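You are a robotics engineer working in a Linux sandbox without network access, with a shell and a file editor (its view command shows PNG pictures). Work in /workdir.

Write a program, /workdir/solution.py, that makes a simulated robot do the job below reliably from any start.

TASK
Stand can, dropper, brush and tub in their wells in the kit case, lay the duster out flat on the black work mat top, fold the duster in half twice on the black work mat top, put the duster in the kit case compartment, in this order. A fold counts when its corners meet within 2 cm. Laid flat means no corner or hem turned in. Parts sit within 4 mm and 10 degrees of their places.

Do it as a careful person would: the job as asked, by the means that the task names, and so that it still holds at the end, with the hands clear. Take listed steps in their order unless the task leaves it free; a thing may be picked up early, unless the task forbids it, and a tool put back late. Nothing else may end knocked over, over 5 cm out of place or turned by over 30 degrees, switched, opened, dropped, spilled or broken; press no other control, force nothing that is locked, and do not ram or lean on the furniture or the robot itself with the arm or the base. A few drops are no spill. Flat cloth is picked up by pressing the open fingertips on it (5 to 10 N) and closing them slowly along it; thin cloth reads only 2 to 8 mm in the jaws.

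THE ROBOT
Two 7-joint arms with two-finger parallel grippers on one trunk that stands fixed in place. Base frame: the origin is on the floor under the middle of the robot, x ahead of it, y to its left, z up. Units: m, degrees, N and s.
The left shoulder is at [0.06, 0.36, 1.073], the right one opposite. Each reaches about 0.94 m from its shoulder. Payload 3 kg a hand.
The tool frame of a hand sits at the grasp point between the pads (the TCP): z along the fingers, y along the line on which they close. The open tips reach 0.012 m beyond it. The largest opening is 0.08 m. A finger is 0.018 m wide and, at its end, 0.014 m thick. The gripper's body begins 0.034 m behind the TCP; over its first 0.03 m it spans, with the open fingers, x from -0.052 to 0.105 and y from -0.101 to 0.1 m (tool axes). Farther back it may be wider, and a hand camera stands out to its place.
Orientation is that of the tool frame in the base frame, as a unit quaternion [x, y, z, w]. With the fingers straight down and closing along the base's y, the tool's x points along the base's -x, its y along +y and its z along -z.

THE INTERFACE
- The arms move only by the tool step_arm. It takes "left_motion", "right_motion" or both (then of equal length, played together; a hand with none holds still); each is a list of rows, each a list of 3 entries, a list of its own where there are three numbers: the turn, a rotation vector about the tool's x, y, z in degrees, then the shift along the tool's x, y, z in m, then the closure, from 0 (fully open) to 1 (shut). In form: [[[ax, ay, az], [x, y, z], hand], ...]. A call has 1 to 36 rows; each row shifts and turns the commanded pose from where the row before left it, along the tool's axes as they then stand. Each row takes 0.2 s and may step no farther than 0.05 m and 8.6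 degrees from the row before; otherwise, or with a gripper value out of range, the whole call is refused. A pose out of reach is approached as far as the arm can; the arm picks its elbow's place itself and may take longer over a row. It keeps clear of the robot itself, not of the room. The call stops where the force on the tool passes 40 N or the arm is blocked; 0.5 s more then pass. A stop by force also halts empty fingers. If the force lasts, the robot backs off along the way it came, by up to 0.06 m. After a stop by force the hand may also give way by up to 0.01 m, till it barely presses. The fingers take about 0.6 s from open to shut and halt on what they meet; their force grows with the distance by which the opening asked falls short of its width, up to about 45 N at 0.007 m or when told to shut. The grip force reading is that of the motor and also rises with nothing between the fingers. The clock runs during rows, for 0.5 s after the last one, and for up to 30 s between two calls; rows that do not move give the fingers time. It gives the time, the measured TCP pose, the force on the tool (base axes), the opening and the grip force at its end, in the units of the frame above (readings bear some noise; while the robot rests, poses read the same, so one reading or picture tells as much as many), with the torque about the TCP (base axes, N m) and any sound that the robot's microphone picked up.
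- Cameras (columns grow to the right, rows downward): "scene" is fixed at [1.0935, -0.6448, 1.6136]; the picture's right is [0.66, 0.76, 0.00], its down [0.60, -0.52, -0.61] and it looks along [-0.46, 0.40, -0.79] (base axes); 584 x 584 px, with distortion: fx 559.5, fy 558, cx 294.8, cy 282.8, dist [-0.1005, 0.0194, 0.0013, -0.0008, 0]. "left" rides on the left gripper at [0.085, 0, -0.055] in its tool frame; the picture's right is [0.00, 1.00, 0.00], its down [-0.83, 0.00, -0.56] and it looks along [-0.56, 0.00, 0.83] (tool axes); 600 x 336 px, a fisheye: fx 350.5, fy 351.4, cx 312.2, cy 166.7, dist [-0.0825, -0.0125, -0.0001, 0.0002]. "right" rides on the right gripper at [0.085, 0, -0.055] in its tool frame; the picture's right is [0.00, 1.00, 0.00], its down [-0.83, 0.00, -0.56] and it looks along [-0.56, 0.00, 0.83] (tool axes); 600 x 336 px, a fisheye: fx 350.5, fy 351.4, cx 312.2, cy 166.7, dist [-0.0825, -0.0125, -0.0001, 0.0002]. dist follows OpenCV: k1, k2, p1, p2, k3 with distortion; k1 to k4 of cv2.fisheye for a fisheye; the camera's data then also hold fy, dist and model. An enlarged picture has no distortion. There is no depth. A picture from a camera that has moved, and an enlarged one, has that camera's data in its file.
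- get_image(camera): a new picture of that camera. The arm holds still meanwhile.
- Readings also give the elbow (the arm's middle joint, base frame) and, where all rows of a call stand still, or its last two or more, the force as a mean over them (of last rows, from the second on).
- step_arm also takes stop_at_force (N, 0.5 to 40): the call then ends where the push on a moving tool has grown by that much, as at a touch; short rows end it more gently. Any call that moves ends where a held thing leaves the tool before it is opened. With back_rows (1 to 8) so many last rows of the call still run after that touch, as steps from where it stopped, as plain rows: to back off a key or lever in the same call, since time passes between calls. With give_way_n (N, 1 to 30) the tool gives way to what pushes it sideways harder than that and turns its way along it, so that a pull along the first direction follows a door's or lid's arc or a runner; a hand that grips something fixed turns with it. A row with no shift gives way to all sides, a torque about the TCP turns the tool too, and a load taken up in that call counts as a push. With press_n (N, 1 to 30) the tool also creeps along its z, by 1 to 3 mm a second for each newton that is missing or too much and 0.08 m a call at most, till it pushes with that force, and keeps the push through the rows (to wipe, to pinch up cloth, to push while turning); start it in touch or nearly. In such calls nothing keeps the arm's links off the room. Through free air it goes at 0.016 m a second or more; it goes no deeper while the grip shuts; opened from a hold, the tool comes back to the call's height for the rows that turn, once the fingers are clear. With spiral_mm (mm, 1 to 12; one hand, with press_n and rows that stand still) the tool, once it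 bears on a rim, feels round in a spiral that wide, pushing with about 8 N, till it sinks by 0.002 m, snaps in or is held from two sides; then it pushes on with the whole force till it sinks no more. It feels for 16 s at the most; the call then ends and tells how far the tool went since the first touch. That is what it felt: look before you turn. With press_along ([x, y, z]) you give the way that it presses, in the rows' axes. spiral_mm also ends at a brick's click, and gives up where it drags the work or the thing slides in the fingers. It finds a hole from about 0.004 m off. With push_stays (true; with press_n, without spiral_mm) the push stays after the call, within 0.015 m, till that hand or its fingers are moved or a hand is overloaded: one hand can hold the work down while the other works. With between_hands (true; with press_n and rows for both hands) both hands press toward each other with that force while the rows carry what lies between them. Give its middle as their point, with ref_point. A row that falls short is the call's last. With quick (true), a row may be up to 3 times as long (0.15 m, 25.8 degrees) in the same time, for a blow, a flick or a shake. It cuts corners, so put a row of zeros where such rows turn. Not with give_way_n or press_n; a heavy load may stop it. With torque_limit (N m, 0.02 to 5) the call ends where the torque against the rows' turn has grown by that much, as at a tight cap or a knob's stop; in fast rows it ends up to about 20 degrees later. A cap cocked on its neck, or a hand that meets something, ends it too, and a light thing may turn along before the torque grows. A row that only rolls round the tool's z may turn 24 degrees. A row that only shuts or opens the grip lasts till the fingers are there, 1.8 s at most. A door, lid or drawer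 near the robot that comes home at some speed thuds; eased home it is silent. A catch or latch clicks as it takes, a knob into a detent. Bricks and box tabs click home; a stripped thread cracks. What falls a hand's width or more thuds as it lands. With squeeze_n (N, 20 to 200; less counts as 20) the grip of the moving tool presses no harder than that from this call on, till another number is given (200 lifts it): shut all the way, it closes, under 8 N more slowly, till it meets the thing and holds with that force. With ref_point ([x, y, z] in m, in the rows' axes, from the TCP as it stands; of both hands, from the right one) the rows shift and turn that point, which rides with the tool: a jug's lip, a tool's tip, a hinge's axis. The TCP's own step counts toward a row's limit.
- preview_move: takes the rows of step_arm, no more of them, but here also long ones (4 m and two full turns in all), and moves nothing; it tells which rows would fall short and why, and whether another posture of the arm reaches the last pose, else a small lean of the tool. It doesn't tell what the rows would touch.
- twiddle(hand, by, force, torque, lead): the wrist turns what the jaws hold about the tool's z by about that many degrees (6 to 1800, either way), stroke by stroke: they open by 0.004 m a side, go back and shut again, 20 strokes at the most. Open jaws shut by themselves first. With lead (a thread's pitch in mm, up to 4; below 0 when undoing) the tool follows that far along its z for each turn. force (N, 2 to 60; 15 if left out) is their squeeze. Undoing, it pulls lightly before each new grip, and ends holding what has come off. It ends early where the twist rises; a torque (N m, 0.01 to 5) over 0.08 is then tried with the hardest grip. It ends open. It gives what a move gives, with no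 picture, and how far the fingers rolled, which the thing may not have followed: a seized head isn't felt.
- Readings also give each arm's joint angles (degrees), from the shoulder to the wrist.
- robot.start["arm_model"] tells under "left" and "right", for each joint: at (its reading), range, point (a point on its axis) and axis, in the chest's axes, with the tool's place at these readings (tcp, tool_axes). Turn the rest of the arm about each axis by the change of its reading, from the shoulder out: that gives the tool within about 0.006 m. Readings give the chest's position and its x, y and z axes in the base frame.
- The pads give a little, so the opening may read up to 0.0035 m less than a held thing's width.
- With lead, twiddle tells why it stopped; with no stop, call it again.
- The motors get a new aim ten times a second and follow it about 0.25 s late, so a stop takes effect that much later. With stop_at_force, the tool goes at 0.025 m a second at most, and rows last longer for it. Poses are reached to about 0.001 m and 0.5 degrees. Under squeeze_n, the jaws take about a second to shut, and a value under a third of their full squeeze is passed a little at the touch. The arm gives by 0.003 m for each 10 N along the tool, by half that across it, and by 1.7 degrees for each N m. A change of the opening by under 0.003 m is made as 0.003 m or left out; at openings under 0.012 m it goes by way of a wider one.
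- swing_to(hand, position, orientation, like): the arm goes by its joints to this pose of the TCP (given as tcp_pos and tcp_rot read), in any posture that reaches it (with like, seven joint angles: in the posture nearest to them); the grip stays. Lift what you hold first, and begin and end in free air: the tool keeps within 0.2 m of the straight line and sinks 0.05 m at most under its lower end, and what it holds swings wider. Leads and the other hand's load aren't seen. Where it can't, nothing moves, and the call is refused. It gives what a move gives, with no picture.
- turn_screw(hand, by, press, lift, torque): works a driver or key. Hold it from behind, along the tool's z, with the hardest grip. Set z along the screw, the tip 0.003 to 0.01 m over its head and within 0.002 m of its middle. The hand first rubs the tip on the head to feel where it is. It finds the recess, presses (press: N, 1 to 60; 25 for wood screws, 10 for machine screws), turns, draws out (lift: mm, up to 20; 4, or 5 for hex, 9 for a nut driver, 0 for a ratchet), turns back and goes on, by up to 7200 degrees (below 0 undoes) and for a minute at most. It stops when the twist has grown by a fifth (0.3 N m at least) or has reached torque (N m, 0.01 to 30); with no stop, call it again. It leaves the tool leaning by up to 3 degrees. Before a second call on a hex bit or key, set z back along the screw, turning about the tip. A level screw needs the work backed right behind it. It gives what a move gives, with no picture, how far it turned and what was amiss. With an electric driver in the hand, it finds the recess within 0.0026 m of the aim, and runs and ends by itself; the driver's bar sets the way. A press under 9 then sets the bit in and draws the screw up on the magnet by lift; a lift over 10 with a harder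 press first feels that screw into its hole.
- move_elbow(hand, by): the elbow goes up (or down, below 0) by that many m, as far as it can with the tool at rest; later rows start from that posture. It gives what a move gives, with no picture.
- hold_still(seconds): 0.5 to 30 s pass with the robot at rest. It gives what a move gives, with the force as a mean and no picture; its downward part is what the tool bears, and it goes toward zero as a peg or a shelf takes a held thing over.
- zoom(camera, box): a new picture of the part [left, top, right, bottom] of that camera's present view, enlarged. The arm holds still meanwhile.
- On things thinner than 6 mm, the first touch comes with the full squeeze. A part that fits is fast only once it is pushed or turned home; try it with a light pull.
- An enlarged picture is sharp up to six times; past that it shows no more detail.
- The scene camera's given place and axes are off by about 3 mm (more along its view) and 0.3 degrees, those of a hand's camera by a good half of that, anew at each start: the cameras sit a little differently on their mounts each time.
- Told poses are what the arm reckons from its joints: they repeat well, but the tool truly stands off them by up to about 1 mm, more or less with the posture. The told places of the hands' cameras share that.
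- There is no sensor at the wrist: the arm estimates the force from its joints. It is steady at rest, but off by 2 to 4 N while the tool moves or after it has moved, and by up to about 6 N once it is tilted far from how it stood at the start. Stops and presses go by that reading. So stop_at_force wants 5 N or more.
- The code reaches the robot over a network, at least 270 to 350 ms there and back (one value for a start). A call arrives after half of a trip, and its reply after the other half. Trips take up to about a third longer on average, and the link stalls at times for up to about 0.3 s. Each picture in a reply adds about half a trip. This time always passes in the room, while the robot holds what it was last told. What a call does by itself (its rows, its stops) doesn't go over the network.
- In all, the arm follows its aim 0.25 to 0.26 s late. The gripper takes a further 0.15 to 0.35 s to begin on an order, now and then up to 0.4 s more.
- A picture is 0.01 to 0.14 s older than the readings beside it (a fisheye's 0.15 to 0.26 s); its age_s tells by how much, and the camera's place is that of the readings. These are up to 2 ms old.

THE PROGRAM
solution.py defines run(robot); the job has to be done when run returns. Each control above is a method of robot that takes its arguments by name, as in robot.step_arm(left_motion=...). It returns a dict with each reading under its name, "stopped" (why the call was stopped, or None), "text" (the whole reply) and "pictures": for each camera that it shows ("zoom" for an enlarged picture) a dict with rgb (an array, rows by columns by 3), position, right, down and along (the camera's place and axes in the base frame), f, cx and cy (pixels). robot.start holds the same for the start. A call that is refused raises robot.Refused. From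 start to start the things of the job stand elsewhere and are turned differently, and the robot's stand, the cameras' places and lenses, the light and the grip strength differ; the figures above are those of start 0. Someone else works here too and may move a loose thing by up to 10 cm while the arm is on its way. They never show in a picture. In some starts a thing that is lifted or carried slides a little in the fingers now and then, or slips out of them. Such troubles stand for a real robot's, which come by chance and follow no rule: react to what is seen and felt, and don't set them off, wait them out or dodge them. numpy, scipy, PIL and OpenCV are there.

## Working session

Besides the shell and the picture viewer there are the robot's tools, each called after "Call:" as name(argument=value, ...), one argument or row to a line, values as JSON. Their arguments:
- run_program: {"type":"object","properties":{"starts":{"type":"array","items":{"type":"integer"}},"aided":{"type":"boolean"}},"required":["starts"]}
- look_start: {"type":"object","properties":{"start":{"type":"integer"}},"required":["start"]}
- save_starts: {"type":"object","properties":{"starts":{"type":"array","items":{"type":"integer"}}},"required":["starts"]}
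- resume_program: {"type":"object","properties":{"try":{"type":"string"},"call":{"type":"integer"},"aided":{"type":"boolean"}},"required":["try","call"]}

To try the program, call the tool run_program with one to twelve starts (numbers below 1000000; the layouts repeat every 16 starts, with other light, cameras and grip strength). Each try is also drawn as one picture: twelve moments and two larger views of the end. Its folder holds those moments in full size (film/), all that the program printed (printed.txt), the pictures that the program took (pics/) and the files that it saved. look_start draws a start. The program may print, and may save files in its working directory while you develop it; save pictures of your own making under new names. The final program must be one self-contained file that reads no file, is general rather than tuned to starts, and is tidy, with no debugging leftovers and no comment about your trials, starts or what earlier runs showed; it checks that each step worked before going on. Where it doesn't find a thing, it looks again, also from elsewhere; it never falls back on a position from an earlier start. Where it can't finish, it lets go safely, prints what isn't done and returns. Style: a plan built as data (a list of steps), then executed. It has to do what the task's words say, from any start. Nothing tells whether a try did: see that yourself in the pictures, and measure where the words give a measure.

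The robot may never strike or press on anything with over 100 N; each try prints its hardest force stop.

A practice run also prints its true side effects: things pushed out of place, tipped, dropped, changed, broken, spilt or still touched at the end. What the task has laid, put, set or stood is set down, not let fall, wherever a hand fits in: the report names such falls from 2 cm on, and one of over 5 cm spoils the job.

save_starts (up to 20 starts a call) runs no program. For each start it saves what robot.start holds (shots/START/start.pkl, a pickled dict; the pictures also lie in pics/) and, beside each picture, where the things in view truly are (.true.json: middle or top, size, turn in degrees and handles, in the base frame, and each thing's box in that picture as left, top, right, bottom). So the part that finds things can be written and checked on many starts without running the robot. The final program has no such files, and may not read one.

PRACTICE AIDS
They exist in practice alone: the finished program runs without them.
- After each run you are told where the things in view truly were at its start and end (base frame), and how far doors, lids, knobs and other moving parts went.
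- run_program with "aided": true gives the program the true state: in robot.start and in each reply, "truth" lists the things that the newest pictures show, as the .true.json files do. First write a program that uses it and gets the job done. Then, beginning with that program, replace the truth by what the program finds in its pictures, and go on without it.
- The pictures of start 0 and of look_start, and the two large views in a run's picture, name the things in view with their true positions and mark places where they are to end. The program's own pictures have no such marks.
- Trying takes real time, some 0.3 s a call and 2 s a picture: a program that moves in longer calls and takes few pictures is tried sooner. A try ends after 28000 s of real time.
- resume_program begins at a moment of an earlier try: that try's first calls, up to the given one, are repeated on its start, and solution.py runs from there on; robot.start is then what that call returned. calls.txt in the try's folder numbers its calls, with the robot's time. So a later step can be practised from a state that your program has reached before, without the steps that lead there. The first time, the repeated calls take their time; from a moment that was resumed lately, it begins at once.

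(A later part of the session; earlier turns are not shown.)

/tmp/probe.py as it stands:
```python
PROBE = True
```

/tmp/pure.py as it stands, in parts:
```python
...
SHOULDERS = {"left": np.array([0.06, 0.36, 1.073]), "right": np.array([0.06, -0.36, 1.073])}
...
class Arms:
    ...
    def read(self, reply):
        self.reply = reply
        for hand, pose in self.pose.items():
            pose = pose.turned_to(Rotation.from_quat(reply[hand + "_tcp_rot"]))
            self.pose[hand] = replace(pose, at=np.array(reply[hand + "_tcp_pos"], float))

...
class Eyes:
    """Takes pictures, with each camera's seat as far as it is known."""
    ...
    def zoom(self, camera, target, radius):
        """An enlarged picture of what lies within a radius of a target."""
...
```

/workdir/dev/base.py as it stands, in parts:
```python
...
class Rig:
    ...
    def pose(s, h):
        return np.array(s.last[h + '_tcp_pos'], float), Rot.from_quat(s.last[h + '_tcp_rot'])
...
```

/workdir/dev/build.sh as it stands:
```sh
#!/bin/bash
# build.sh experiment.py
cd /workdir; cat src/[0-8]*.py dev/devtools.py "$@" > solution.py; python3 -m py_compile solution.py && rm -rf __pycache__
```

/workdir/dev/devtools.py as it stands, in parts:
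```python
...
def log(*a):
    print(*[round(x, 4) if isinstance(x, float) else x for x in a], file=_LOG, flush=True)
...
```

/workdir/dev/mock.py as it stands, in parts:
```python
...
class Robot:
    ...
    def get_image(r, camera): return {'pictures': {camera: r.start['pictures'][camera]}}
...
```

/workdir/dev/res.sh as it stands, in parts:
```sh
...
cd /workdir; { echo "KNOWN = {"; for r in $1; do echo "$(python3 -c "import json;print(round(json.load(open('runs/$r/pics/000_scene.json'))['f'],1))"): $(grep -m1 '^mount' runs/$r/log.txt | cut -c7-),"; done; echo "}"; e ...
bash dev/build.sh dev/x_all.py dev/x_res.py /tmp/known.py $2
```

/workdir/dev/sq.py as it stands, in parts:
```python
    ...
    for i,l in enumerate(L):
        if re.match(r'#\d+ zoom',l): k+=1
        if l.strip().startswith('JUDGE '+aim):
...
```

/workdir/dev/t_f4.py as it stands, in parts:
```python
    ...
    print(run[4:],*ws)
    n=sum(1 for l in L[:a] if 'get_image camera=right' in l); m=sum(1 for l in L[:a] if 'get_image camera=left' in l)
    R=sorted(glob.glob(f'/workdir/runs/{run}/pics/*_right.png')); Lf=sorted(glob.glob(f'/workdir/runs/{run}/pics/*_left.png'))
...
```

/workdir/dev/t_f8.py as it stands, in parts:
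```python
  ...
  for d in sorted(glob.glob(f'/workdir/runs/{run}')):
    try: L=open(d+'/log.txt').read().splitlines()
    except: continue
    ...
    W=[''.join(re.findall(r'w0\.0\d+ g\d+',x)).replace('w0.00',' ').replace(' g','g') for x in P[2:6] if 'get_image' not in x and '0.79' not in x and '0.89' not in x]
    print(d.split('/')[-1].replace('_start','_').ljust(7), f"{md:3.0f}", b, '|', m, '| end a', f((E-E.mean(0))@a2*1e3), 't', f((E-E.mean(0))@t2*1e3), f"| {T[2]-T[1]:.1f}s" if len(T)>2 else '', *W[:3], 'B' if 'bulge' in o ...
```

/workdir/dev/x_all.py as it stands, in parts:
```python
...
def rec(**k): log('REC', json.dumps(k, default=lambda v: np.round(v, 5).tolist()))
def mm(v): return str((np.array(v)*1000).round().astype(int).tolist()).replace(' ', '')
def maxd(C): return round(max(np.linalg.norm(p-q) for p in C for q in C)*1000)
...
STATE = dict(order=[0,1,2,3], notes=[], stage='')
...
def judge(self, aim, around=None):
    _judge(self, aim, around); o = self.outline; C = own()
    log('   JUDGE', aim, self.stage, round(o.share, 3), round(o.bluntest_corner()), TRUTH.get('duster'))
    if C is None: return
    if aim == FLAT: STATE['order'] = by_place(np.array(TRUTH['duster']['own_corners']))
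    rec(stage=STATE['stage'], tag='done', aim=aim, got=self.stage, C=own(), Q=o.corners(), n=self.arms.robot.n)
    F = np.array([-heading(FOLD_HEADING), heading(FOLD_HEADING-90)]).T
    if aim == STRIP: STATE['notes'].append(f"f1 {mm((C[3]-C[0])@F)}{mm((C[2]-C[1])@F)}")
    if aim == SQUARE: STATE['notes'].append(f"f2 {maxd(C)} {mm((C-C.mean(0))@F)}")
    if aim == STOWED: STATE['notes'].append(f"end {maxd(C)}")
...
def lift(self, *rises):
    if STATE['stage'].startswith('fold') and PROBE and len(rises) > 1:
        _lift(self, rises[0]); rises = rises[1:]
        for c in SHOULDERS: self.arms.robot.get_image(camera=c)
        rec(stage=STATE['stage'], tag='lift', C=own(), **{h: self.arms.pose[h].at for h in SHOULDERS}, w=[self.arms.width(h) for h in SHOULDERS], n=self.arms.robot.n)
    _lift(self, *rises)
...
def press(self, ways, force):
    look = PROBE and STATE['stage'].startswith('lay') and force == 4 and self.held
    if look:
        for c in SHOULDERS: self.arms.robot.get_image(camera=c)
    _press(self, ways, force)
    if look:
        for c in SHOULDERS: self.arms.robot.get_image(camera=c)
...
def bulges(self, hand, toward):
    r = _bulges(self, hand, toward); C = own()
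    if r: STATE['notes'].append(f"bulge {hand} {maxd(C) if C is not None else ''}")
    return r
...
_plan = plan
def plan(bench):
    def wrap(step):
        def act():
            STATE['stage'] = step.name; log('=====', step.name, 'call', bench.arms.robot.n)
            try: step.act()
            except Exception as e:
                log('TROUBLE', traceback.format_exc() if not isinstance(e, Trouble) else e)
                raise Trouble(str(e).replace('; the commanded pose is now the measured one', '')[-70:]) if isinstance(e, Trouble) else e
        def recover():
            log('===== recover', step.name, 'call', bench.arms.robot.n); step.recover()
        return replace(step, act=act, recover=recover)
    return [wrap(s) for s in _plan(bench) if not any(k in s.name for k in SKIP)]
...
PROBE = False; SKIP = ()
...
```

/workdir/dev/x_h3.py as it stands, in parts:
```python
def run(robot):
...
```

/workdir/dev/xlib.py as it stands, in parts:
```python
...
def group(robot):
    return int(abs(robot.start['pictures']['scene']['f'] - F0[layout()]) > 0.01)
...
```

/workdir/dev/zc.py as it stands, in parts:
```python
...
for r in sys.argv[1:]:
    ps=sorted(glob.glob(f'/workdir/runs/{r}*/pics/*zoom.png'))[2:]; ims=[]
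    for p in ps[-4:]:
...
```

View /tmp/m.png

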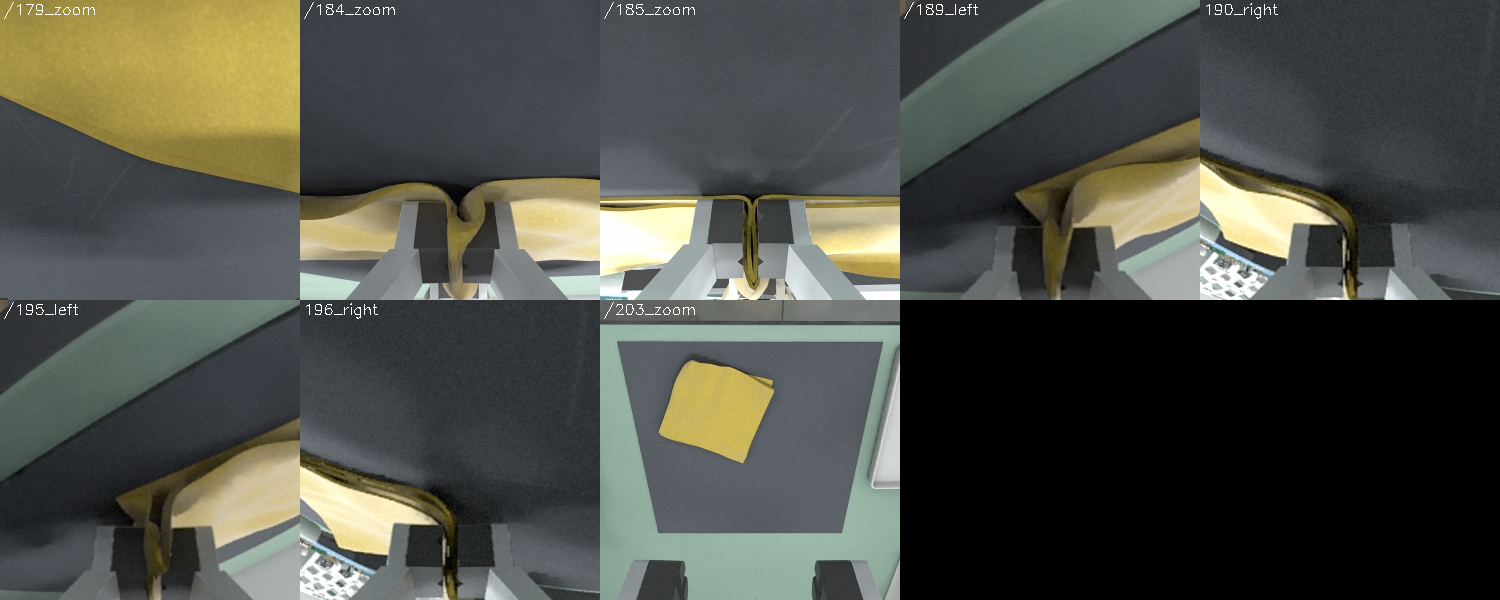

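```bash
cd /workdir; python3 - <<'E'
s=open('dev/x_all.py').read()
s=s.replace('''    if r: STATE['notes'].append(f"bulge {hand} {maxd(C) if C is not None else ''}")''','''    if C is not None: rec(stage=STATE['stage'], tag='draped', hand=hand, r=bool(r), C=C, **{h: self.arms.pose[h].at for h in SHOULDERS})
    if r or hand == 'right': STATE['notes'].append(f"{'B' + hand[0] if r else ''}{maxd(C) if C is not None and hand == 'right' else ''}")''')
s=s.replace('''STATE['notes'].append(f"f1 {mm((C[3]-C[0])@F)}{mm((C[2]-C[1])@F)}")''','''STATE['notes'].append(f"f1 {mm((C[3]-C[0])@F)}{mm((C[2]-C[1])@F)}")''')
s=s.replace('''        for c in SHOULDERS: self.arms.robot.get_image(camera=c)
        rec(stage=STATE['stage'], tag='lift\'''','''        for c in SHOULDERS if 'again' in STATE['stage'] else (): Eyes.zoom(STATE['eyes'], c, self.arms.pose[c].at, 0.04)
        rec(stage=STATE['stage'], tag='lift\'''')
s=s.replace('''def plan(bench):
''','''def plan(bench):
    STATE['eyes'] = bench.eyes
''')
s=s.replace("    look = PROBE and STATE['stage'].startswith('lay')","    look = False and STATE['stage'].startswith('lay')")
open('dev/x_all.py','w').write(s)
E
bash dev/build.sh dev/x_all.py /tmp/probe.py; timeout 250 python3 dev/mock2.py 1 2>&1 | tail -5
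```

```text
    ~~~~~~~~~~~~~~~~^^
  File "solution.py", line 1583, in fold_again
  File "solution.py", line 1570, in strip_nips
  File "solution.py", line 508, in rim_near
Trouble: the duster's rim is not where it was
```

Call:
run_program(
  starts=[224,225,226,227,228,229,230,231,232,233,234,237],
  aided=true,
)

```text
start 224: the program ran to its end; ended at 370 s after 167 calls; force stops 0; side effects: none; picture: runs/098_start224/film.png
truly, at the start (base frame, m): spray can middle [0.677, -0.42, 0.794], turned 55.0 degrees; oil dropper middle [0.837, -0.4, 0.777], turned 15.0 degrees; dusting brush middle [0.759, -0.408, 0.785], turned 17.0 degrees; swab tub middle [0.906, -0.482, 0.779], turned 120.0 degrees; duster middle [0.677, 0.079, 0.756], its own corners [[0.595, 0.172, 0.746], [0.572, -0.01, 0.745], [0.782, -0.013, 0.745], [0.787, 0.168, 0.745]], 54% lying open; black work mat top top [0.73, -0.195, 0.742], turned -90.0 degrees; kit case compartment top [0.675, -0.567, 0.744], turned -90.0 degrees; rag dish middle [0.68, 0.079, 0.751], turned -91.0 degrees; new battery middle [0.62, 0.238, 0.771], turned -82.0 degrees; thick lens middle [0.718, 0.31, 0.85], turned -90.0 degrees; reflector cup middle [0.718, 0.31, 0.833], turned -90.0 degrees; lantern head middle [0.718, 0.31, 0.825], turned -90.0 degrees; lantern body middle [0.718, 0.31, 0.769], turned -90.0 degrees; kit case middle [0.71, -0.567, 0.757], turned -90.0 degrees; scrap tray middle [0.862, 0.21, 0.755], turned -90.0 degrees; sponge middle [0.2, -0.72, 0.776]
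truly, at the end (base frame, m): spray can middle [0.799, -0.496, 0.798], turned 56.0 degrees; oil dropper middle [0.8, -0.541, 0.781], turned 65.0 degrees; dusting brush middle [0.799, -0.581, 0.789], turned 67.0 degrees; swab tub middle [0.798, -0.635, 0.783], turned -169.0 degrees; duster middle [0.667, -0.568, 0.748], its own corners [[0.732, -0.504, 0.746], [0.728, -0.501, 0.745], [0.725, -0.5, 0.747], [0.724, -0.502, 0.748]], 27% lying open; black work mat top top [0.73, -0.195, 0.742], turned -90.0 degrees; kit case compartment top [0.675, -0.567, 0.744], turned -90.0 degrees; thick lens middle [0.718, 0.31, 0.85], turned -90.0 degrees; kit case middle [0.71, -0.567, 0.757], turned -90.0 degrees; lantern head middle [0.718, 0.31, 0.825], turned -90.0 degrees; new battery middle [0.62, 0.238, 0.771], turned -82.0 degrees; lantern body middle [0.718, 0.31, 0.769], turned -90.0 degrees
all done
f1 [7,2][3,3] w3.2/3.8 11 f2 10 [[-1,3],[-4,2],[0,-6],[5,2]] w8.0 end 8

start 225: the program ran to its end; ended at 502 s after 228 calls; force stops 0; side effects: none; picture: runs/098_start225/film.png
truly, at the start (base frame, m): spray can middle [0.773, -0.357, 0.794], turned -177.0 degrees; oil dropper middle [0.687, -0.365, 0.777], turned 154.0 degrees; dusting brush middle [0.614, -0.33, 0.786], turned 77.0 degrees; swab tub middle [0.942, -0.356, 0.779], turned -161.0 degrees; duster middle [0.738, 0.13, 0.756], its own corners [[0.653, 0.221, 0.746], [0.634, 0.039, 0.745], [0.844, 0.04, 0.745], [0.846, 0.221, 0.745]], 54% lying open; black work mat top top [0.78, -0.145, 0.742], turned -90.0 degrees; kit case compartment top [0.725, -0.517, 0.744], turned -90.0 degrees; rag dish middle [0.74, 0.13, 0.751], turned -90.0 degrees; new battery middle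 [0.67, 0.288, 0.771], turned -82.0 degrees; thick lens middle [0.768, 0.36, 0.85], turned -90.0 degrees; reflector cup middle [0.768, 0.36, 0.833], turned -90.0 degrees; lantern head middle [0.768, 0.36, 0.825], turned -90.0 degrees; kit case middle [0.76, -0.517, 0.757], turned -90.0 degrees; lantern body middle [0.768, 0.36, 0.769], turned -90.0 degrees
truly, at the end (base frame, m): spray can middle [0.851, -0.446, 0.798], turned -177.0 degrees; oil dropper middle [0.85, -0.491, 0.781], turned -169.0 degrees; dusting brush middle [0.85, -0.533, 0.789], turned 118.0 degrees; swab tub middle [0.85, -0.586, 0.783], turned -121.0 degrees; duster middle [0.729, -0.518, 0.749], its own corners [[0.814, -0.47, 0.745], [0.791, -0.463, 0.745], [0.787, -0.46, 0.747], [0.808, -0.464, 0.745]], 28% lying open; black work mat top top [0.78, -0.145, 0.742], turned -90.0 degrees; kit case compartment top [0.725, -0.518, 0.744], turned -90.0 degrees; thick lens middle [0.768, 0.36, 0.85], turned -90.0 degrees; reflector cup middle [0.768, 0.36, 0.833], turned -90.0 degrees; new battery middle [0.67, 0.288, 0.771], turned -82.0 degrees; lantern head middle [0.768, 0.36, 0.825], turned -90.0 degrees; kit case middle [0.76, -0.518, 0.757], turned -90.0 degrees; sponge middle [0.25, -0.67, 0.776]; lantern body middle [0.768, 0.36, 0.769], turned -90.0 degrees
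stand the dropper in its well: the dropper does not go into its well
all done
f1 [8,2][2,2] w3.5/3.9 29 f2 29 [[8,3],[-15,3],[-7,-7],[14,2]] w3.9 end 29

start 226: the program ran to its end; ended at 389 s after 177 calls; force stops 0; side effects: none; picture: runs/098_start226/film.png
truly, at the start (base frame, m): spray can middle [0.912, -0.381, 0.794], turned 56.0 degrees; oil dropper middle [0.584, -0.354, 0.777], turned -126.0 degrees; dusting brush middle [0.648, -0.38, 0.785], turned 71.0 degrees; swab tub middle [0.821, -0.34, 0.779], turned -124.0 degrees; duster middle [0.682, 0.126, 0.756], its own corners [[0.601, 0.22, 0.746], [0.575, 0.038, 0.745], [0.785, 0.032, 0.745], [0.793, 0.213, 0.745]], 53% lying open; black work mat top top [0.73, -0.145, 0.742], turned -90.0 degrees; kit case compartment top [0.675, -0.517, 0.744], turned -90.0 degrees; rag dish middle [0.685, 0.125, 0.751], turned -92.0 degrees; kit case middle [0.71, -0.517, 0.757], turned -90.0 degrees; new battery middle [0.62, 0.288, 0.771], turned -82.0 degrees; thick lens middle [0.718, 0.36, 0.85], turned -90.0 degrees; reflector cup middle [0.718, 0.36, 0.833], turned -90.0 degrees; lantern head middle [0.718, 0.36, 0.825], turned -90.0 degrees
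truly, at the end (base frame, m): spray can middle [0.798, -0.445, 0.798], turned 55.0 degrees; oil dropper middle [0.799, -0.491, 0.781], turned -66.0 degrees; dusting brush middle [0.799, -0.532, 0.789], turned 100.0 degrees; swab tub middle [0.801, -0.585, 0.783], turned -94.0 degrees; duster middle [0.678, -0.516, 0.749], its own corners [[0.744, -0.456, 0.748], [0.749, -0.463, 0.745], [0.741, -0.45, 0.746], [0.74, -0.454, 0.748]], 26% lying open; black work mat top top [0.73, -0.145, 0.742], turned -90.0 degrees; kit case compartment top [0.675, -0.517, 0.744], turned -90.0 degrees; thick lens middle [0.718, 0.36, 0.85], turned -90.0 degrees; reflector cup middle [0.718, 0.36, 0.833], turned -90.0 degrees; lantern head middle [0.718, 0.36, 0.825], turned -90.0 degrees; kit case middle [0.71, -0.517, 0.757], turned -90.0 degrees; new battery middle [0.62, 0.288, 0.771], turned -82.0 degrees; lantern body middle [0.718, 0.36, 0.769], turned -90.0 degrees; sponge middle [0.2, -0.67, 0.776]
all done
f1 [5,4][7,5] w3.5/4.0 15 f2 16 [[-3,2],[-3,5],[4,-10],[2,3]] w3.3 end 15

start 227: the program ran to its end; ended at 382 s after 172 calls; force stops 0; side effects: none; picture: runs/098_start227/film.png
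truly, at the start (base frame, m): spray can middle [0.933, -0.355, 0.794], turned -153.0 degrees; oil dropper middle [0.583, -0.359, 0.777], turned -29.0 degrees; dusting brush middle [0.645, -0.38, 0.785], turned -97.0 degrees; swab tub middle [0.722, -0.35, 0.779], turned -81.0 degrees; duster middle [0.676, 0.133, 0.756], its own corners [[0.591, 0.223, 0.746], [0.574, 0.04, 0.745], [0.784, 0.044, 0.745], [0.783, 0.225, 0.745]], 55% lying open; black work mat top top [0.73, -0.145, 0.742], turned -90.0 degrees; kit case compartment top [0.675, -0.517, 0.744], turned -90.0 degrees; rag dish middle [0.679, 0.133, 0.751], turned -89.0 degrees; new battery middle [0.62, 0.288, 0.771], turned -82.0 degrees; thick lens middle [0.718, 0.36, 0.85], turned -90.0 degrees; reflector cup middle [0.718, 0.36, 0.833], turned -90.0 degrees; lantern head middle [0.718, 0.36, 0.825], turned -90.0 degrees; kit case middle [0.71, -0.517, 0.757], turned -90.0 degrees; lantern body middle [0.718, 0.36, 0.769], turned -90.0 degrees
truly, at the end (base frame, m): spray can middle [0.8, -0.445, 0.798], turned -143.0 degrees; oil dropper middle [0.8, -0.489, 0.781], turned 32.0 degrees; dusting brush middle [0.8, -0.531, 0.789], turned -56.0 degrees; swab tub middle [0.799, -0.584, 0.783], turned -41.0 degrees; duster middle [0.671, -0.51, 0.748], its own corners [[0.741, -0.457, 0.749], [0.737, -0.447, 0.745], [0.733, -0.437, 0.749], [0.732, -0.451, 0.748]], 28% lying open; black work mat top top [0.73, -0.145, 0.742], turned -90.0 degrees; kit case compartment top [0.675, -0.517, 0.744], turned -90.0 degrees; thick lens middle [0.718, 0.36, 0.85], turned -90.0 degrees; reflector cup middle [0.718, 0.36, 0.833], turned -90.0 degrees; lantern head middle [0.718, 0.36, 0.825], turned -90.0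 degrees; kit case middle [0.71, -0.517, 0.757], turned -90.0 degrees; new battery middle [0.62, 0.288, 0.771], turned -82.0 degrees; lantern body middle [0.718, 0.36, 0.769], turned -90.0 degrees; sponge middle [0.2, -0.67, 0.776]
all done
f1 [4,3][3,1] w3.1/3.2 15 f2 13 [[-1,1],[-3,5],[0,-8],[4,2]] w8.8 end 22

start 228: the program ran to its end; ended at 443 s after 185 calls; force stops 0; side effects: none; picture: runs/098_start228/film.png
truly, at the start (base frame, m): spray can middle [0.896, -0.428, 0.794], turned 105.0 degrees; oil dropper middle [0.709, -0.367, 0.777], turned 77.0 degrees; dusting brush middle [0.78, -0.343, 0.785], turned 126.0 degrees; swab tub middle [0.847, -0.353, 0.779], turned 93.0 degrees; duster middle [0.672, 0.145, 0.756], its own corners [[0.592, 0.24, 0.746], [0.564, 0.058, 0.745], [0.774, 0.051, 0.745], [0.784, 0.231, 0.745]], 54% lying open; black work mat top top [0.73, -0.145, 0.742], turned -90.0 degrees; kit case compartment top [0.675, -0.517, 0.744], turned -90.0 degrees; rag dish middle [0.674, 0.145, 0.751], turned -92.0 degrees; new battery middle [0.62, 0.288, 0.771], turned -82.0 degrees; thick lens middle [0.718, 0.36, 0.85], turned -90.0 degrees; reflector cup middle [0.718, 0.36, 0.833], turned -90.0 degrees; lantern head middle [0.718, 0.36, 0.825], turned -90.0 degrees; lantern body middle [0.718, 0.36, 0.769], turned -90.0 degrees; scrap tray middle [0.862, 0.26, 0.755], turned -90.0 degrees
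truly, at the end (base frame, m): spray can middle [0.8, -0.446, 0.798], turned 106.0 degrees; oil dropper middle [0.8, -0.492, 0.781], turned 167.0 degrees; dusting brush middle [0.801, -0.532, 0.789], turned -165.0 degrees; swab tub middle [0.8, -0.586, 0.783], turned 123.0 degrees; duster middle [0.674, -0.515, 0.749], its own corners [[0.747, -0.468, 0.746], [0.747, -0.463, 0.745], [0.745, -0.449, 0.749], [0.737, -0.458, 0.749]], 28% lying open; black work mat top top [0.73, -0.145, 0.742], turned -90.0 degrees; kit case compartment top [0.675, -0.517, 0.744], turned -90.0 degrees; thick lens middle [0.718, 0.36, 0.85], turned -90.0 degrees; reflector cup middle [0.718, 0.36, 0.833], turned -90.0 degrees; lantern head middle [0.718, 0.36, 0.825], turned -90.0 degrees; kit case middle [0.71, -0.517, 0.757], turned -90.0 degrees; new battery middle [0.62, 0.288, 0.771], turned -82.0 degrees; lantern body middle [0.718, 0.36, 0.769], turned -90.0 degrees; sponge middle [0.2, -0.67, 0.776]
fold the duster again: the left hand has pinched 8.0 mm of cloth
all done
f1 [7,2][2,3] w8.0/0.0 f1 [5,0][2,3] w3.5/4.4 18 f2 16 [[-5,4],[1,2],[3,-10],[2,4]] w10.6 end 19

start 229: the program ran to its end; ended at 356 s after 164 calls; force stops 0; side effects: none; picture: runs/098_start229/film.png
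truly, at the start (base frame, m): spray can middle [0.881, -0.376, 0.794], turned 160.0 degrees; oil dropper middle [0.586, -0.354, 0.777], turned 40.0 degrees; dusting brush middle [0.667, -0.329, 0.786], turned -104.0 degrees; swab tub middle [0.732, -0.362, 0.779], turned -95.0 degrees; duster middle [0.668, 0.14, 0.756], its own corners [[0.582, 0.23, 0.746], [0.566, 0.047, 0.745], [0.776, 0.052, 0.745], [0.774, 0.233, 0.745]], 54% lying open; black work mat top top [0.73, -0.145, 0.742], turned -90.0 degrees; kit case compartment top [0.675, -0.517, 0.744], turned -90.0 degrees; rag dish middle [0.67, 0.14, 0.751], turned -89.0 degrees; kit case middle [0.71, -0.517, 0.757], turned -90.0 degrees; new battery middle [0.62, 0.288, 0.771], turned -82.0 degrees
truly, at the end (base frame, m): spray can middle [0.799, -0.445, 0.798], turned 160.0 degrees; oil dropper middle [0.799, -0.491, 0.781], turned 100.0 degrees; dusting brush middle [0.799, -0.532, 0.789], turned -64.0 degrees; swab tub middle [0.799, -0.585, 0.783], turned -55.0 degrees; duster middle [0.668, -0.517, 0.75], its own corners [[0.737, -0.459, 0.745], [0.73, -0.459, 0.745], [0.729, -0.446, 0.749], [0.727, -0.454, 0.75]], 26% lying open; black work mat top top [0.73, -0.145, 0.742], turned -90.0 degrees; kit case compartment top [0.675, -0.517, 0.744], turned -90.0 degrees; thick lens middle [0.718, 0.36, 0.85], turned -90.0 degrees; reflector cup middle [0.718, 0.36, 0.833], turned -90.0 degrees; lantern head middle [0.718, 0.36, 0.825], turned -90.0 degrees; kit case middle [0.71, -0.517, 0.757], turned -90.0 degrees; new battery middle [0.62, 0.288, 0.771], turned -82.0 degrees; lantern body middle [0.718, 0.36, 0.769], turned -90.0 degrees; sponge middle [0.2, -0.67, 0.776]
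all done
f1 [8,0][1,-1] w3.3/4.0 10 f2 9 [[-3,3],[0,1],[0,-6],[3,2]] w8.3 end 16

start 230: the program ran to its end; ended at 372 s after 170 calls; force stops 0; side effects: none; picture: runs/098_start230/film.png
truly, at the start (base frame, m): spray can middle [0.936, -0.42, 0.794], turned 52.0 degrees; oil dropper middle [0.616, -0.37, 0.777], turned -17.0 degrees; dusting brush middle [0.557, -0.382, 0.785], turned -79.0 degrees; swab tub middle [0.767, -0.352, 0.779], turned 163.0 degrees; duster middle [0.676, 0.137, 0.756], its own corners [[0.582, 0.217, 0.746], [0.584, 0.033, 0.745], [0.793, 0.06, 0.745], [0.772, 0.24, 0.745]], 54% lying open; black work mat top top [0.73, -0.145, 0.742], turned -90.0 degrees; kit case compartment top [0.675, -0.517, 0.744], turned -90.0 degrees; rag dish middle [0.679, 0.137, 0.751], turned -83.0 degrees; thick lens middle [0.718, 0.36, 0.85], turned -90.0 degrees; new battery middle [0.62, 0.288, 0.771], turned -82.0 degrees; reflector cup middle [0.718, 0.36, 0.833], turned -90.0 degrees; lantern head middle [0.718, 0.36, 0.825], turned -90.0 degrees; lantern body middle [0.718, 0.36, 0.769], turned -90.0 degrees; scrap tray middle [0.862, 0.26, 0.755], turned -90.0 degrees; kit case middle [0.71, -0.517, 0.757], turned -90.0 degrees; sponge middle [0.2, -0.67, 0.776]
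truly, at the end (base frame, m): spray can middle [0.798, -0.445, 0.798], turned 62.0 degrees; oil dropper middle [0.8, -0.489, 0.781], turned -77.0 degrees; dusting brush middle [0.8, -0.532, 0.789], turned -39.0 degrees; swab tub middle [0.799, -0.585, 0.783], turned -127.0 degrees; duster middle [0.67, -0.51, 0.749], its own corners [[0.752, -0.453, 0.745], [0.723, -0.452, 0.745], [0.72, -0.442, 0.747], [0.733, -0.44, 0.745]], 28% lying open; black work mat top top [0.73, -0.145, 0.742], turned -90.0 degrees; kit case compartment top [0.675, -0.517, 0.744], turned -90.0 degrees; thick lens middle [0.718, 0.36, 0.85], turned -90.0 degrees; lantern head middle [0.718, 0.36, 0.825], turned -90.0 degrees; kit case middle [0.71, -0.517, 0.757], turned -90.0 degrees; new battery middle [0.62, 0.288, 0.771], turned -82.0 degrees; lantern body middle [0.718, 0.36, 0.769], turned -90.0 degrees; sponge middle [0.2, -0.67, 0.776]
all done
f1 [9,0][1,1] w2.9/3.6 23 f2 22 [[5,3],[-8,3],[-9,-7],[12,1]] w3.6 end 34

start 231: the program ran to its end; ended at 350 s after 164 calls; force stops 0; side effects: none; picture: runs/098_start231/film.png
truly, at the start (base frame, m): spray can middle [0.898, -0.437, 0.794], turned -59.0 degrees; oil dropper middle [0.555, -0.325, 0.777], turned 127.0 degrees; dusting brush middle [0.614, -0.372, 0.785], turned -38.0 degrees; swab tub middle [0.821, -0.338, 0.779], turned 123.0 degrees; duster middle [0.67, 0.126, 0.756], its own corners [[0.59, 0.221, 0.746], [0.562, 0.039, 0.745], [0.772, 0.032, 0.745], [0.782, 0.213, 0.745]], 54% lying open; black work mat top top [0.73, -0.145, 0.742], turned -90.0 degrees; kit case compartment top [0.675, -0.517, 0.744], turned -90.0 degrees; rag dish middle [0.672, 0.126, 0.751], turned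 -92.0 degrees; new battery middle [0.62, 0.288, 0.771], turned -82.0 degrees; thick lens middle [0.718, 0.36, 0.85], turned -90.0 degrees; reflector cup middle [0.718, 0.36, 0.833], turned -90.0 degrees; lantern head middle [0.718, 0.36, 0.825], turned -90.0 degrees; lantern body middle [0.718, 0.36, 0.769], turned -90.0 degrees; scrap tray middle [0.862, 0.26, 0.755], turned -90.0 degrees
truly, at the end (base frame, m): spray can middle [0.799, -0.444, 0.798], turned -59.0 degrees; oil dropper middle [0.799, -0.491, 0.781], turned -172.0 degrees; dusting brush middle [0.8, -0.532, 0.789], turned -7.0 degrees; swab tub middle [0.8, -0.585, 0.783], turned 153.0 degrees; duster middle [0.666, -0.514, 0.748], its own corners [[0.728, -0.448, 0.748], [0.718, -0.441, 0.745], [0.714, -0.433, 0.748], [0.714, -0.442, 0.749]], 28% lying open; black work mat top top [0.73, -0.145, 0.742], turned -90.0 degrees; kit case compartment top [0.675, -0.517, 0.744], turned -90.0 degrees; thick lens middle [0.718, 0.36, 0.85], turned -90.0 degrees; reflector cup middle [0.718, 0.36, 0.833], turned -90.0 degrees; lantern head middle [0.718, 0.36, 0.825], turned -90.0 degrees; kit case middle [0.71, -0.517, 0.757], turned -90.0 degrees; new battery middle [0.62, 0.288, 0.771], turned -82.0 degrees; lantern body middle [0.718, 0.36, 0.769], turned -90.0 degrees; sponge middle [0.2, -0.67, 0.776]
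all done
f1 [7,1][2,3] w3.6/4.6 11 f2 9 [[-3,3],[-1,1],[-1,-5],[5,1]] w9.6 end 21

start 232: the program ran to its end; ended at 364 s after 167 calls; force stops 0; side effects: none; picture: runs/098_start232/film.png
truly, at the start (base frame, m): spray can middle [0.843, -0.365, 0.794], turned -91.0 degrees; oil dropper middle [0.934, -0.328, 0.777], turned 92.0 degrees; dusting brush middle [0.694, -0.348, 0.785], turned 26.0 degrees; swab tub middle [0.785, -0.347, 0.779], turned -89.0 degrees; duster middle [0.676, 0.14, 0.756], its own corners [[0.595, 0.234, 0.746], [0.568, 0.053, 0.745], [0.778, 0.045, 0.745], [0.787, 0.226, 0.745]], 54% lying open; black work mat top top [0.73, -0.145, 0.742], turned -90.0 degrees; kit case compartment top [0.675, -0.517, 0.744], turned -90.0 degrees; rag dish middle [0.678, 0.139, 0.751], turned -92.0 degrees; new battery middle [0.62, 0.288, 0.771], turned -82.0 degrees; thick lens middle [0.718, 0.36, 0.85], turned -90.0 degrees; reflector cup middle [0.718, 0.36, 0.833], turned -90.0 degrees; lantern head middle [0.718, 0.36, 0.825], turned -90.0 degrees; lantern body middle [0.718, 0.36, 0.769], turned -90.0 degrees; kit case middle [0.71, -0.517, 0.757], turned -90.0 degrees; scrap tray middle [0.862, 0.26, 0.755], turned -90.0 degrees
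truly, at the end (base frame, m): spray can middle [0.8, -0.445, 0.798], turned -92.0 degrees; oil dropper middle [0.799, -0.492, 0.781], turned 171.0 degrees; dusting brush middle [0.799, -0.531, 0.789], turned 55.0 degrees; swab tub middle [0.801, -0.585, 0.783], turned -80.0 degrees; duster middle [0.665, -0.517, 0.749], its own corners [[0.729, -0.452, 0.749], [0.726, -0.453, 0.745], [0.722, -0.448, 0.747], [0.722, -0.448, 0.748]], 26% lying open; black work mat top top [0.73, -0.145, 0.742], turned -90.0 degrees; kit case compartment top [0.675, -0.518, 0.744], turned -90.0 degrees; thick lens middle [0.718, 0.36, 0.85], turned -90.0 degrees; reflector cup middle [0.718, 0.36, 0.833], turned -90.0 degrees; lantern head middle [0.718, 0.36, 0.825], turned -90.0 degrees; kit case middle [0.71, -0.518, 0.757], turned -90.0 degrees; new battery middle [0.62, 0.288, 0.771], turned -82.0 degrees; lantern body middle [0.718, 0.36, 0.769], turned -90.0 degrees; sponge middle [0.2, -0.67, 0.776]
all done
f1 [7,2][3,2] w3.5/4.2 15 f2 13 [[0,4],[-4,1],[-2,-7],[5,3]] w9.9 end 8

start 233: the program ran to its end; ended at 366 s after 171 calls; force stops 0; side effects: none; picture: runs/098_start233/film.png
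truly, at the start (base frame, m): spray can middle [0.809, -0.418, 0.794], turned -125.0 degrees; oil dropper middle [0.656, -0.413, 0.777], turned 51.0 degrees; dusting brush middle [0.703, -0.395, 0.785], turned -10.0 degrees; swab tub middle [0.919, -0.41, 0.779], turned 49.0 degrees; duster middle [0.673, 0.102, 0.756], its own corners [[0.594, 0.198, 0.746], [0.564, 0.017, 0.745], [0.774, 0.006, 0.745], [0.786, 0.187, 0.745]], 54% lying open; black work mat top top [0.73, -0.195, 0.742], turned -90.0 degrees; kit case compartment top [0.675, -0.567, 0.744], turned -90.0 degrees; rag dish middle [0.676, 0.102, 0.751], turned -93.0 degrees; new battery middle [0.62, 0.238, 0.771], turned -82.0 degrees; thick lens middle [0.718, 0.31, 0.85], turned -90.0 degrees; reflector cup middle [0.718, 0.31, 0.833], turned -90.0 degrees; lantern head middle [0.718, 0.31, 0.825], turned -90.0 degrees; kit case middle [0.71, -0.567, 0.757], turned -90.0 degrees
truly, at the end (base frame, m): spray can middle [0.801, -0.495, 0.798], turned -126.0 degrees; oil dropper middle [0.8, -0.541, 0.781], turned 111.0 degrees; dusting brush middle [0.801, -0.582, 0.789], turned 20.0 degrees; swab tub middle [0.799, -0.636, 0.783], turned 89.0 degrees; duster middle [0.671, -0.564, 0.748], its own corners [[0.738, -0.505, 0.745], [0.729, -0.496, 0.745], [0.725, -0.493, 0.748], [0.733, -0.502, 0.747]], 27% lying open; black work mat top top [0.73, -0.195, 0.742], turned -90.0 degrees; kit case compartment top [0.675, -0.567, 0.744], turned -90.0 degrees; thick lens middle [0.718, 0.31, 0.85], turned -90.0 degrees; kit case middle [0.71, -0.567, 0.757], turned -90.0 degrees; lantern head middle [0.718, 0.31, 0.825], turned -90.0 degrees; new battery middle [0.62, 0.238, 0.771], turned -82.0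 degrees; lantern body middle [0.718, 0.31, 0.769], turned -90.0 degrees
all done
f1 [7,2][3,2] w3.4/4.3 18 f2 18 [[3,2],[-8,3],[-4,-7],[10,2]] w10.8 end 18

start 234: the program ran to its end; ended at 380 s after 175 calls; force stops 0; side effects: none; picture: runs/098_start234/film.png
truly, at the start (base frame, m): spray can middle [0.74, -0.37, 0.794], turned -71.0 degrees; oil dropper middle [0.909, -0.355, 0.777], turned -5.0 degrees; dusting brush middle [0.658, -0.367, 0.785], turned 4.0 degrees; swab tub middle [0.585, -0.333, 0.78], turned -92.0 degrees; duster middle [0.673, 0.13, 0.756], its own corners [[0.594, 0.225, 0.746], [0.565, 0.044, 0.745], [0.775, 0.035, 0.745], [0.786, 0.216, 0.745]], 54% lying open; black work mat top top [0.73, -0.145, 0.742], turned -90.0 degrees; kit case compartment top [0.675, -0.517, 0.744], turned -90.0 degrees; thick lens middle [0.718, 0.36, 0.85], turned -90.0 degrees; rag dish middle [0.676, 0.13, 0.751], turned -93.0 degrees; reflector cup middle [0.718, 0.36, 0.833], turned -90.0 degrees; lantern head middle [0.718, 0.36, 0.825], turned -90.0 degrees; new battery middle [0.62, 0.288, 0.771], turned -82.0 degrees; lantern body middle [0.718, 0.36, 0.769], turned -90.0 degrees; scrap tray middle [0.862, 0.26, 0.755], turned -90.0 degrees; kit case middle [0.71, -0.517, 0.757], turned -90.0 degrees
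truly, at the end (base frame, m): spray can middle [0.801, -0.446, 0.798], turned -71.0 degrees; oil dropper middle [0.8, -0.489, 0.781], turned 56.0 degrees; dusting brush middle [0.801, -0.531, 0.789], turned 33.0 degrees; swab tub middle [0.801, -0.585, 0.783], turned -52.0 degrees; duster middle [0.673, -0.517, 0.749], its own corners [[0.75, -0.46, 0.745], [0.738, -0.46, 0.745], [0.738, -0.458, 0.747], [0.744, -0.46, 0.745]], 27% lying open; black work mat top top [0.73, -0.145, 0.742], turned -90.0 degrees; kit case compartment top [0.676, -0.517, 0.744], turned -90.0 degrees; thick lens middle [0.718, 0.36, 0.85], turned -90.0 degrees; reflector cup middle [0.718, 0.36, 0.833], turned -90.0 degrees; lantern head middle [0.718, 0.36, 0.825], turned -90.0 degrees; kit case middle [0.711, -0.517, 0.757], turned -90.0 degrees; new battery middle [0.62, 0.288, 0.771], turned -82.0 degrees; lantern body middle [0.718, 0.36, 0.769], turned -90.0 degrees; sponge middle [0.2, -0.67, 0.776]
all done
f1 [6,2][1,0] w3.4/3.7 16 f2 17 [[3,1],[-7,3],[-5,-5],[10,1]] w7.1 end 12

start 237: the program ran to its end; ended at 403 s after 175 calls; force stops 0; side effects: none; picture: runs/098_start237/film.png
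truly, at the start (base frame, m): spray can middle [0.882, -0.387, 0.794], turned -176.0 degrees; oil dropper middle [0.614, -0.378, 0.777], turned 47.0 degrees; dusting brush middle [0.673, -0.355, 0.785], turned -101.0 degrees; swab tub middle [0.764, -0.35, 0.779], turned -75.0 degrees; duster middle [0.667, 0.151, 0.756], its own corners [[0.585, 0.244, 0.746], [0.561, 0.063, 0.745], [0.771, 0.059, 0.745], [0.777, 0.24, 0.745]], 54% lying open; black work mat top top [0.73, -0.145, 0.742], turned -90.0 degrees; kit case compartment top [0.675, -0.517, 0.744], turned -90.0 degrees; kit case middle [0.71, -0.517, 0.757], turned -90.0 degrees; rag dish middle [0.67, 0.151, 0.751], turned -91.0 degrees; new battery middle [0.62, 0.288, 0.771], turned -82.0 degrees
truly, at the end (base frame, m): spray can middle [0.8, -0.446, 0.798], turned -176.0 degrees; oil dropper middle [0.8, -0.491, 0.781], turned 57.0 degrees; dusting brush middle [0.8, -0.531, 0.789], turned -70.0 degrees; swab tub middle [0.799, -0.586, 0.783], turned -5.0 degrees; duster middle [0.674, -0.523, 0.752], its own corners [[0.746, -0.457, 0.745], [0.737, -0.463, 0.745], [0.696, -0.445, 0.751], [0.74, -0.462, 0.746]], 26% lying open; black work mat top top [0.73, -0.145, 0.742], turned -90.0 degrees; kit case compartment top [0.675, -0.517, 0.744], turned -90.0 degrees; thick lens middle [0.718, 0.36, 0.85], turned -90.0 degrees; reflector cup middle [0.718, 0.36, 0.833], turned -90.0 degrees; lantern head middle [0.718, 0.36, 0.825], turned -90.0 degrees; light puck middle [0.718, 0.36, 0.826], turned -90.0 degrees; kit case middle [0.71, -0.517, 0.757], turned -90.0 degrees; new battery middle [0.62, 0.288, 0.771], turned -82.0 degrees; lantern body middle [0.718, 0.36, 0.769], turned -90.0 degrees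; sponge middle [0.2, -0.67, 0.776]
all done
f1 [5,4][6,5] w3.5/3.5 Bl Br55 Bl 67 f2 57 [[12,-4],[-36,13],[5,-8],[19,0]] w3.2 end 52
```

```bash
cd /workdir; cat > dev/t_z.py <<'E'
"""t_z.py run...: the zooms after the second fold's lift (left, right)"""
import sys,glob,cv2,numpy as np,re
ims=[]
for pat in sys.argv[1:]:
  for d in sorted(glob.glob('/workdir/runs/'+pat)):
    L=open(d+'/log.txt').read().splitlines(); Z=[l for l in L if re.match(r'#\d+ zoom',l)]; ps=sorted(glob.glob(d+'/pics/*zoom.png'))
    ks=[k for k,l in enumerate(Z) if 'camera=left' in l]
    if not ks: continue
    k=ks[-1]
    for p in ps[k:k+2]:
        im=cv2.imread(p); h,w=im.shape[:2]; im=im[int(h*.35):,int(w*.25):int(w*.75)]
        im=cv2.resize(im,(250,325),interpolation=cv2.INTER_AREA); im=np.clip(255*(im/255.)**0.6,0,255).astype(np.uint8)
        m=re.search(r'f2 (\d+)',open(d+'/printed.txt').read()); cv2.putText(im,d.split('start')[-1]+' f2 '+(m.group(1) if m else ''),(3,14),0,0.5,(255,255,255),1); ims.append(im)
ims+=[np.zeros_like(ims[0])]*(-len(ims)%6)
cv2.imwrite('/tmp/m.png',np.vstack([np.hstack(ims[i:i+6]) for i in range(0,len(ims),6)]))
E
python3 dev/t_z.py '098_*'
```

```text
(no output)
```

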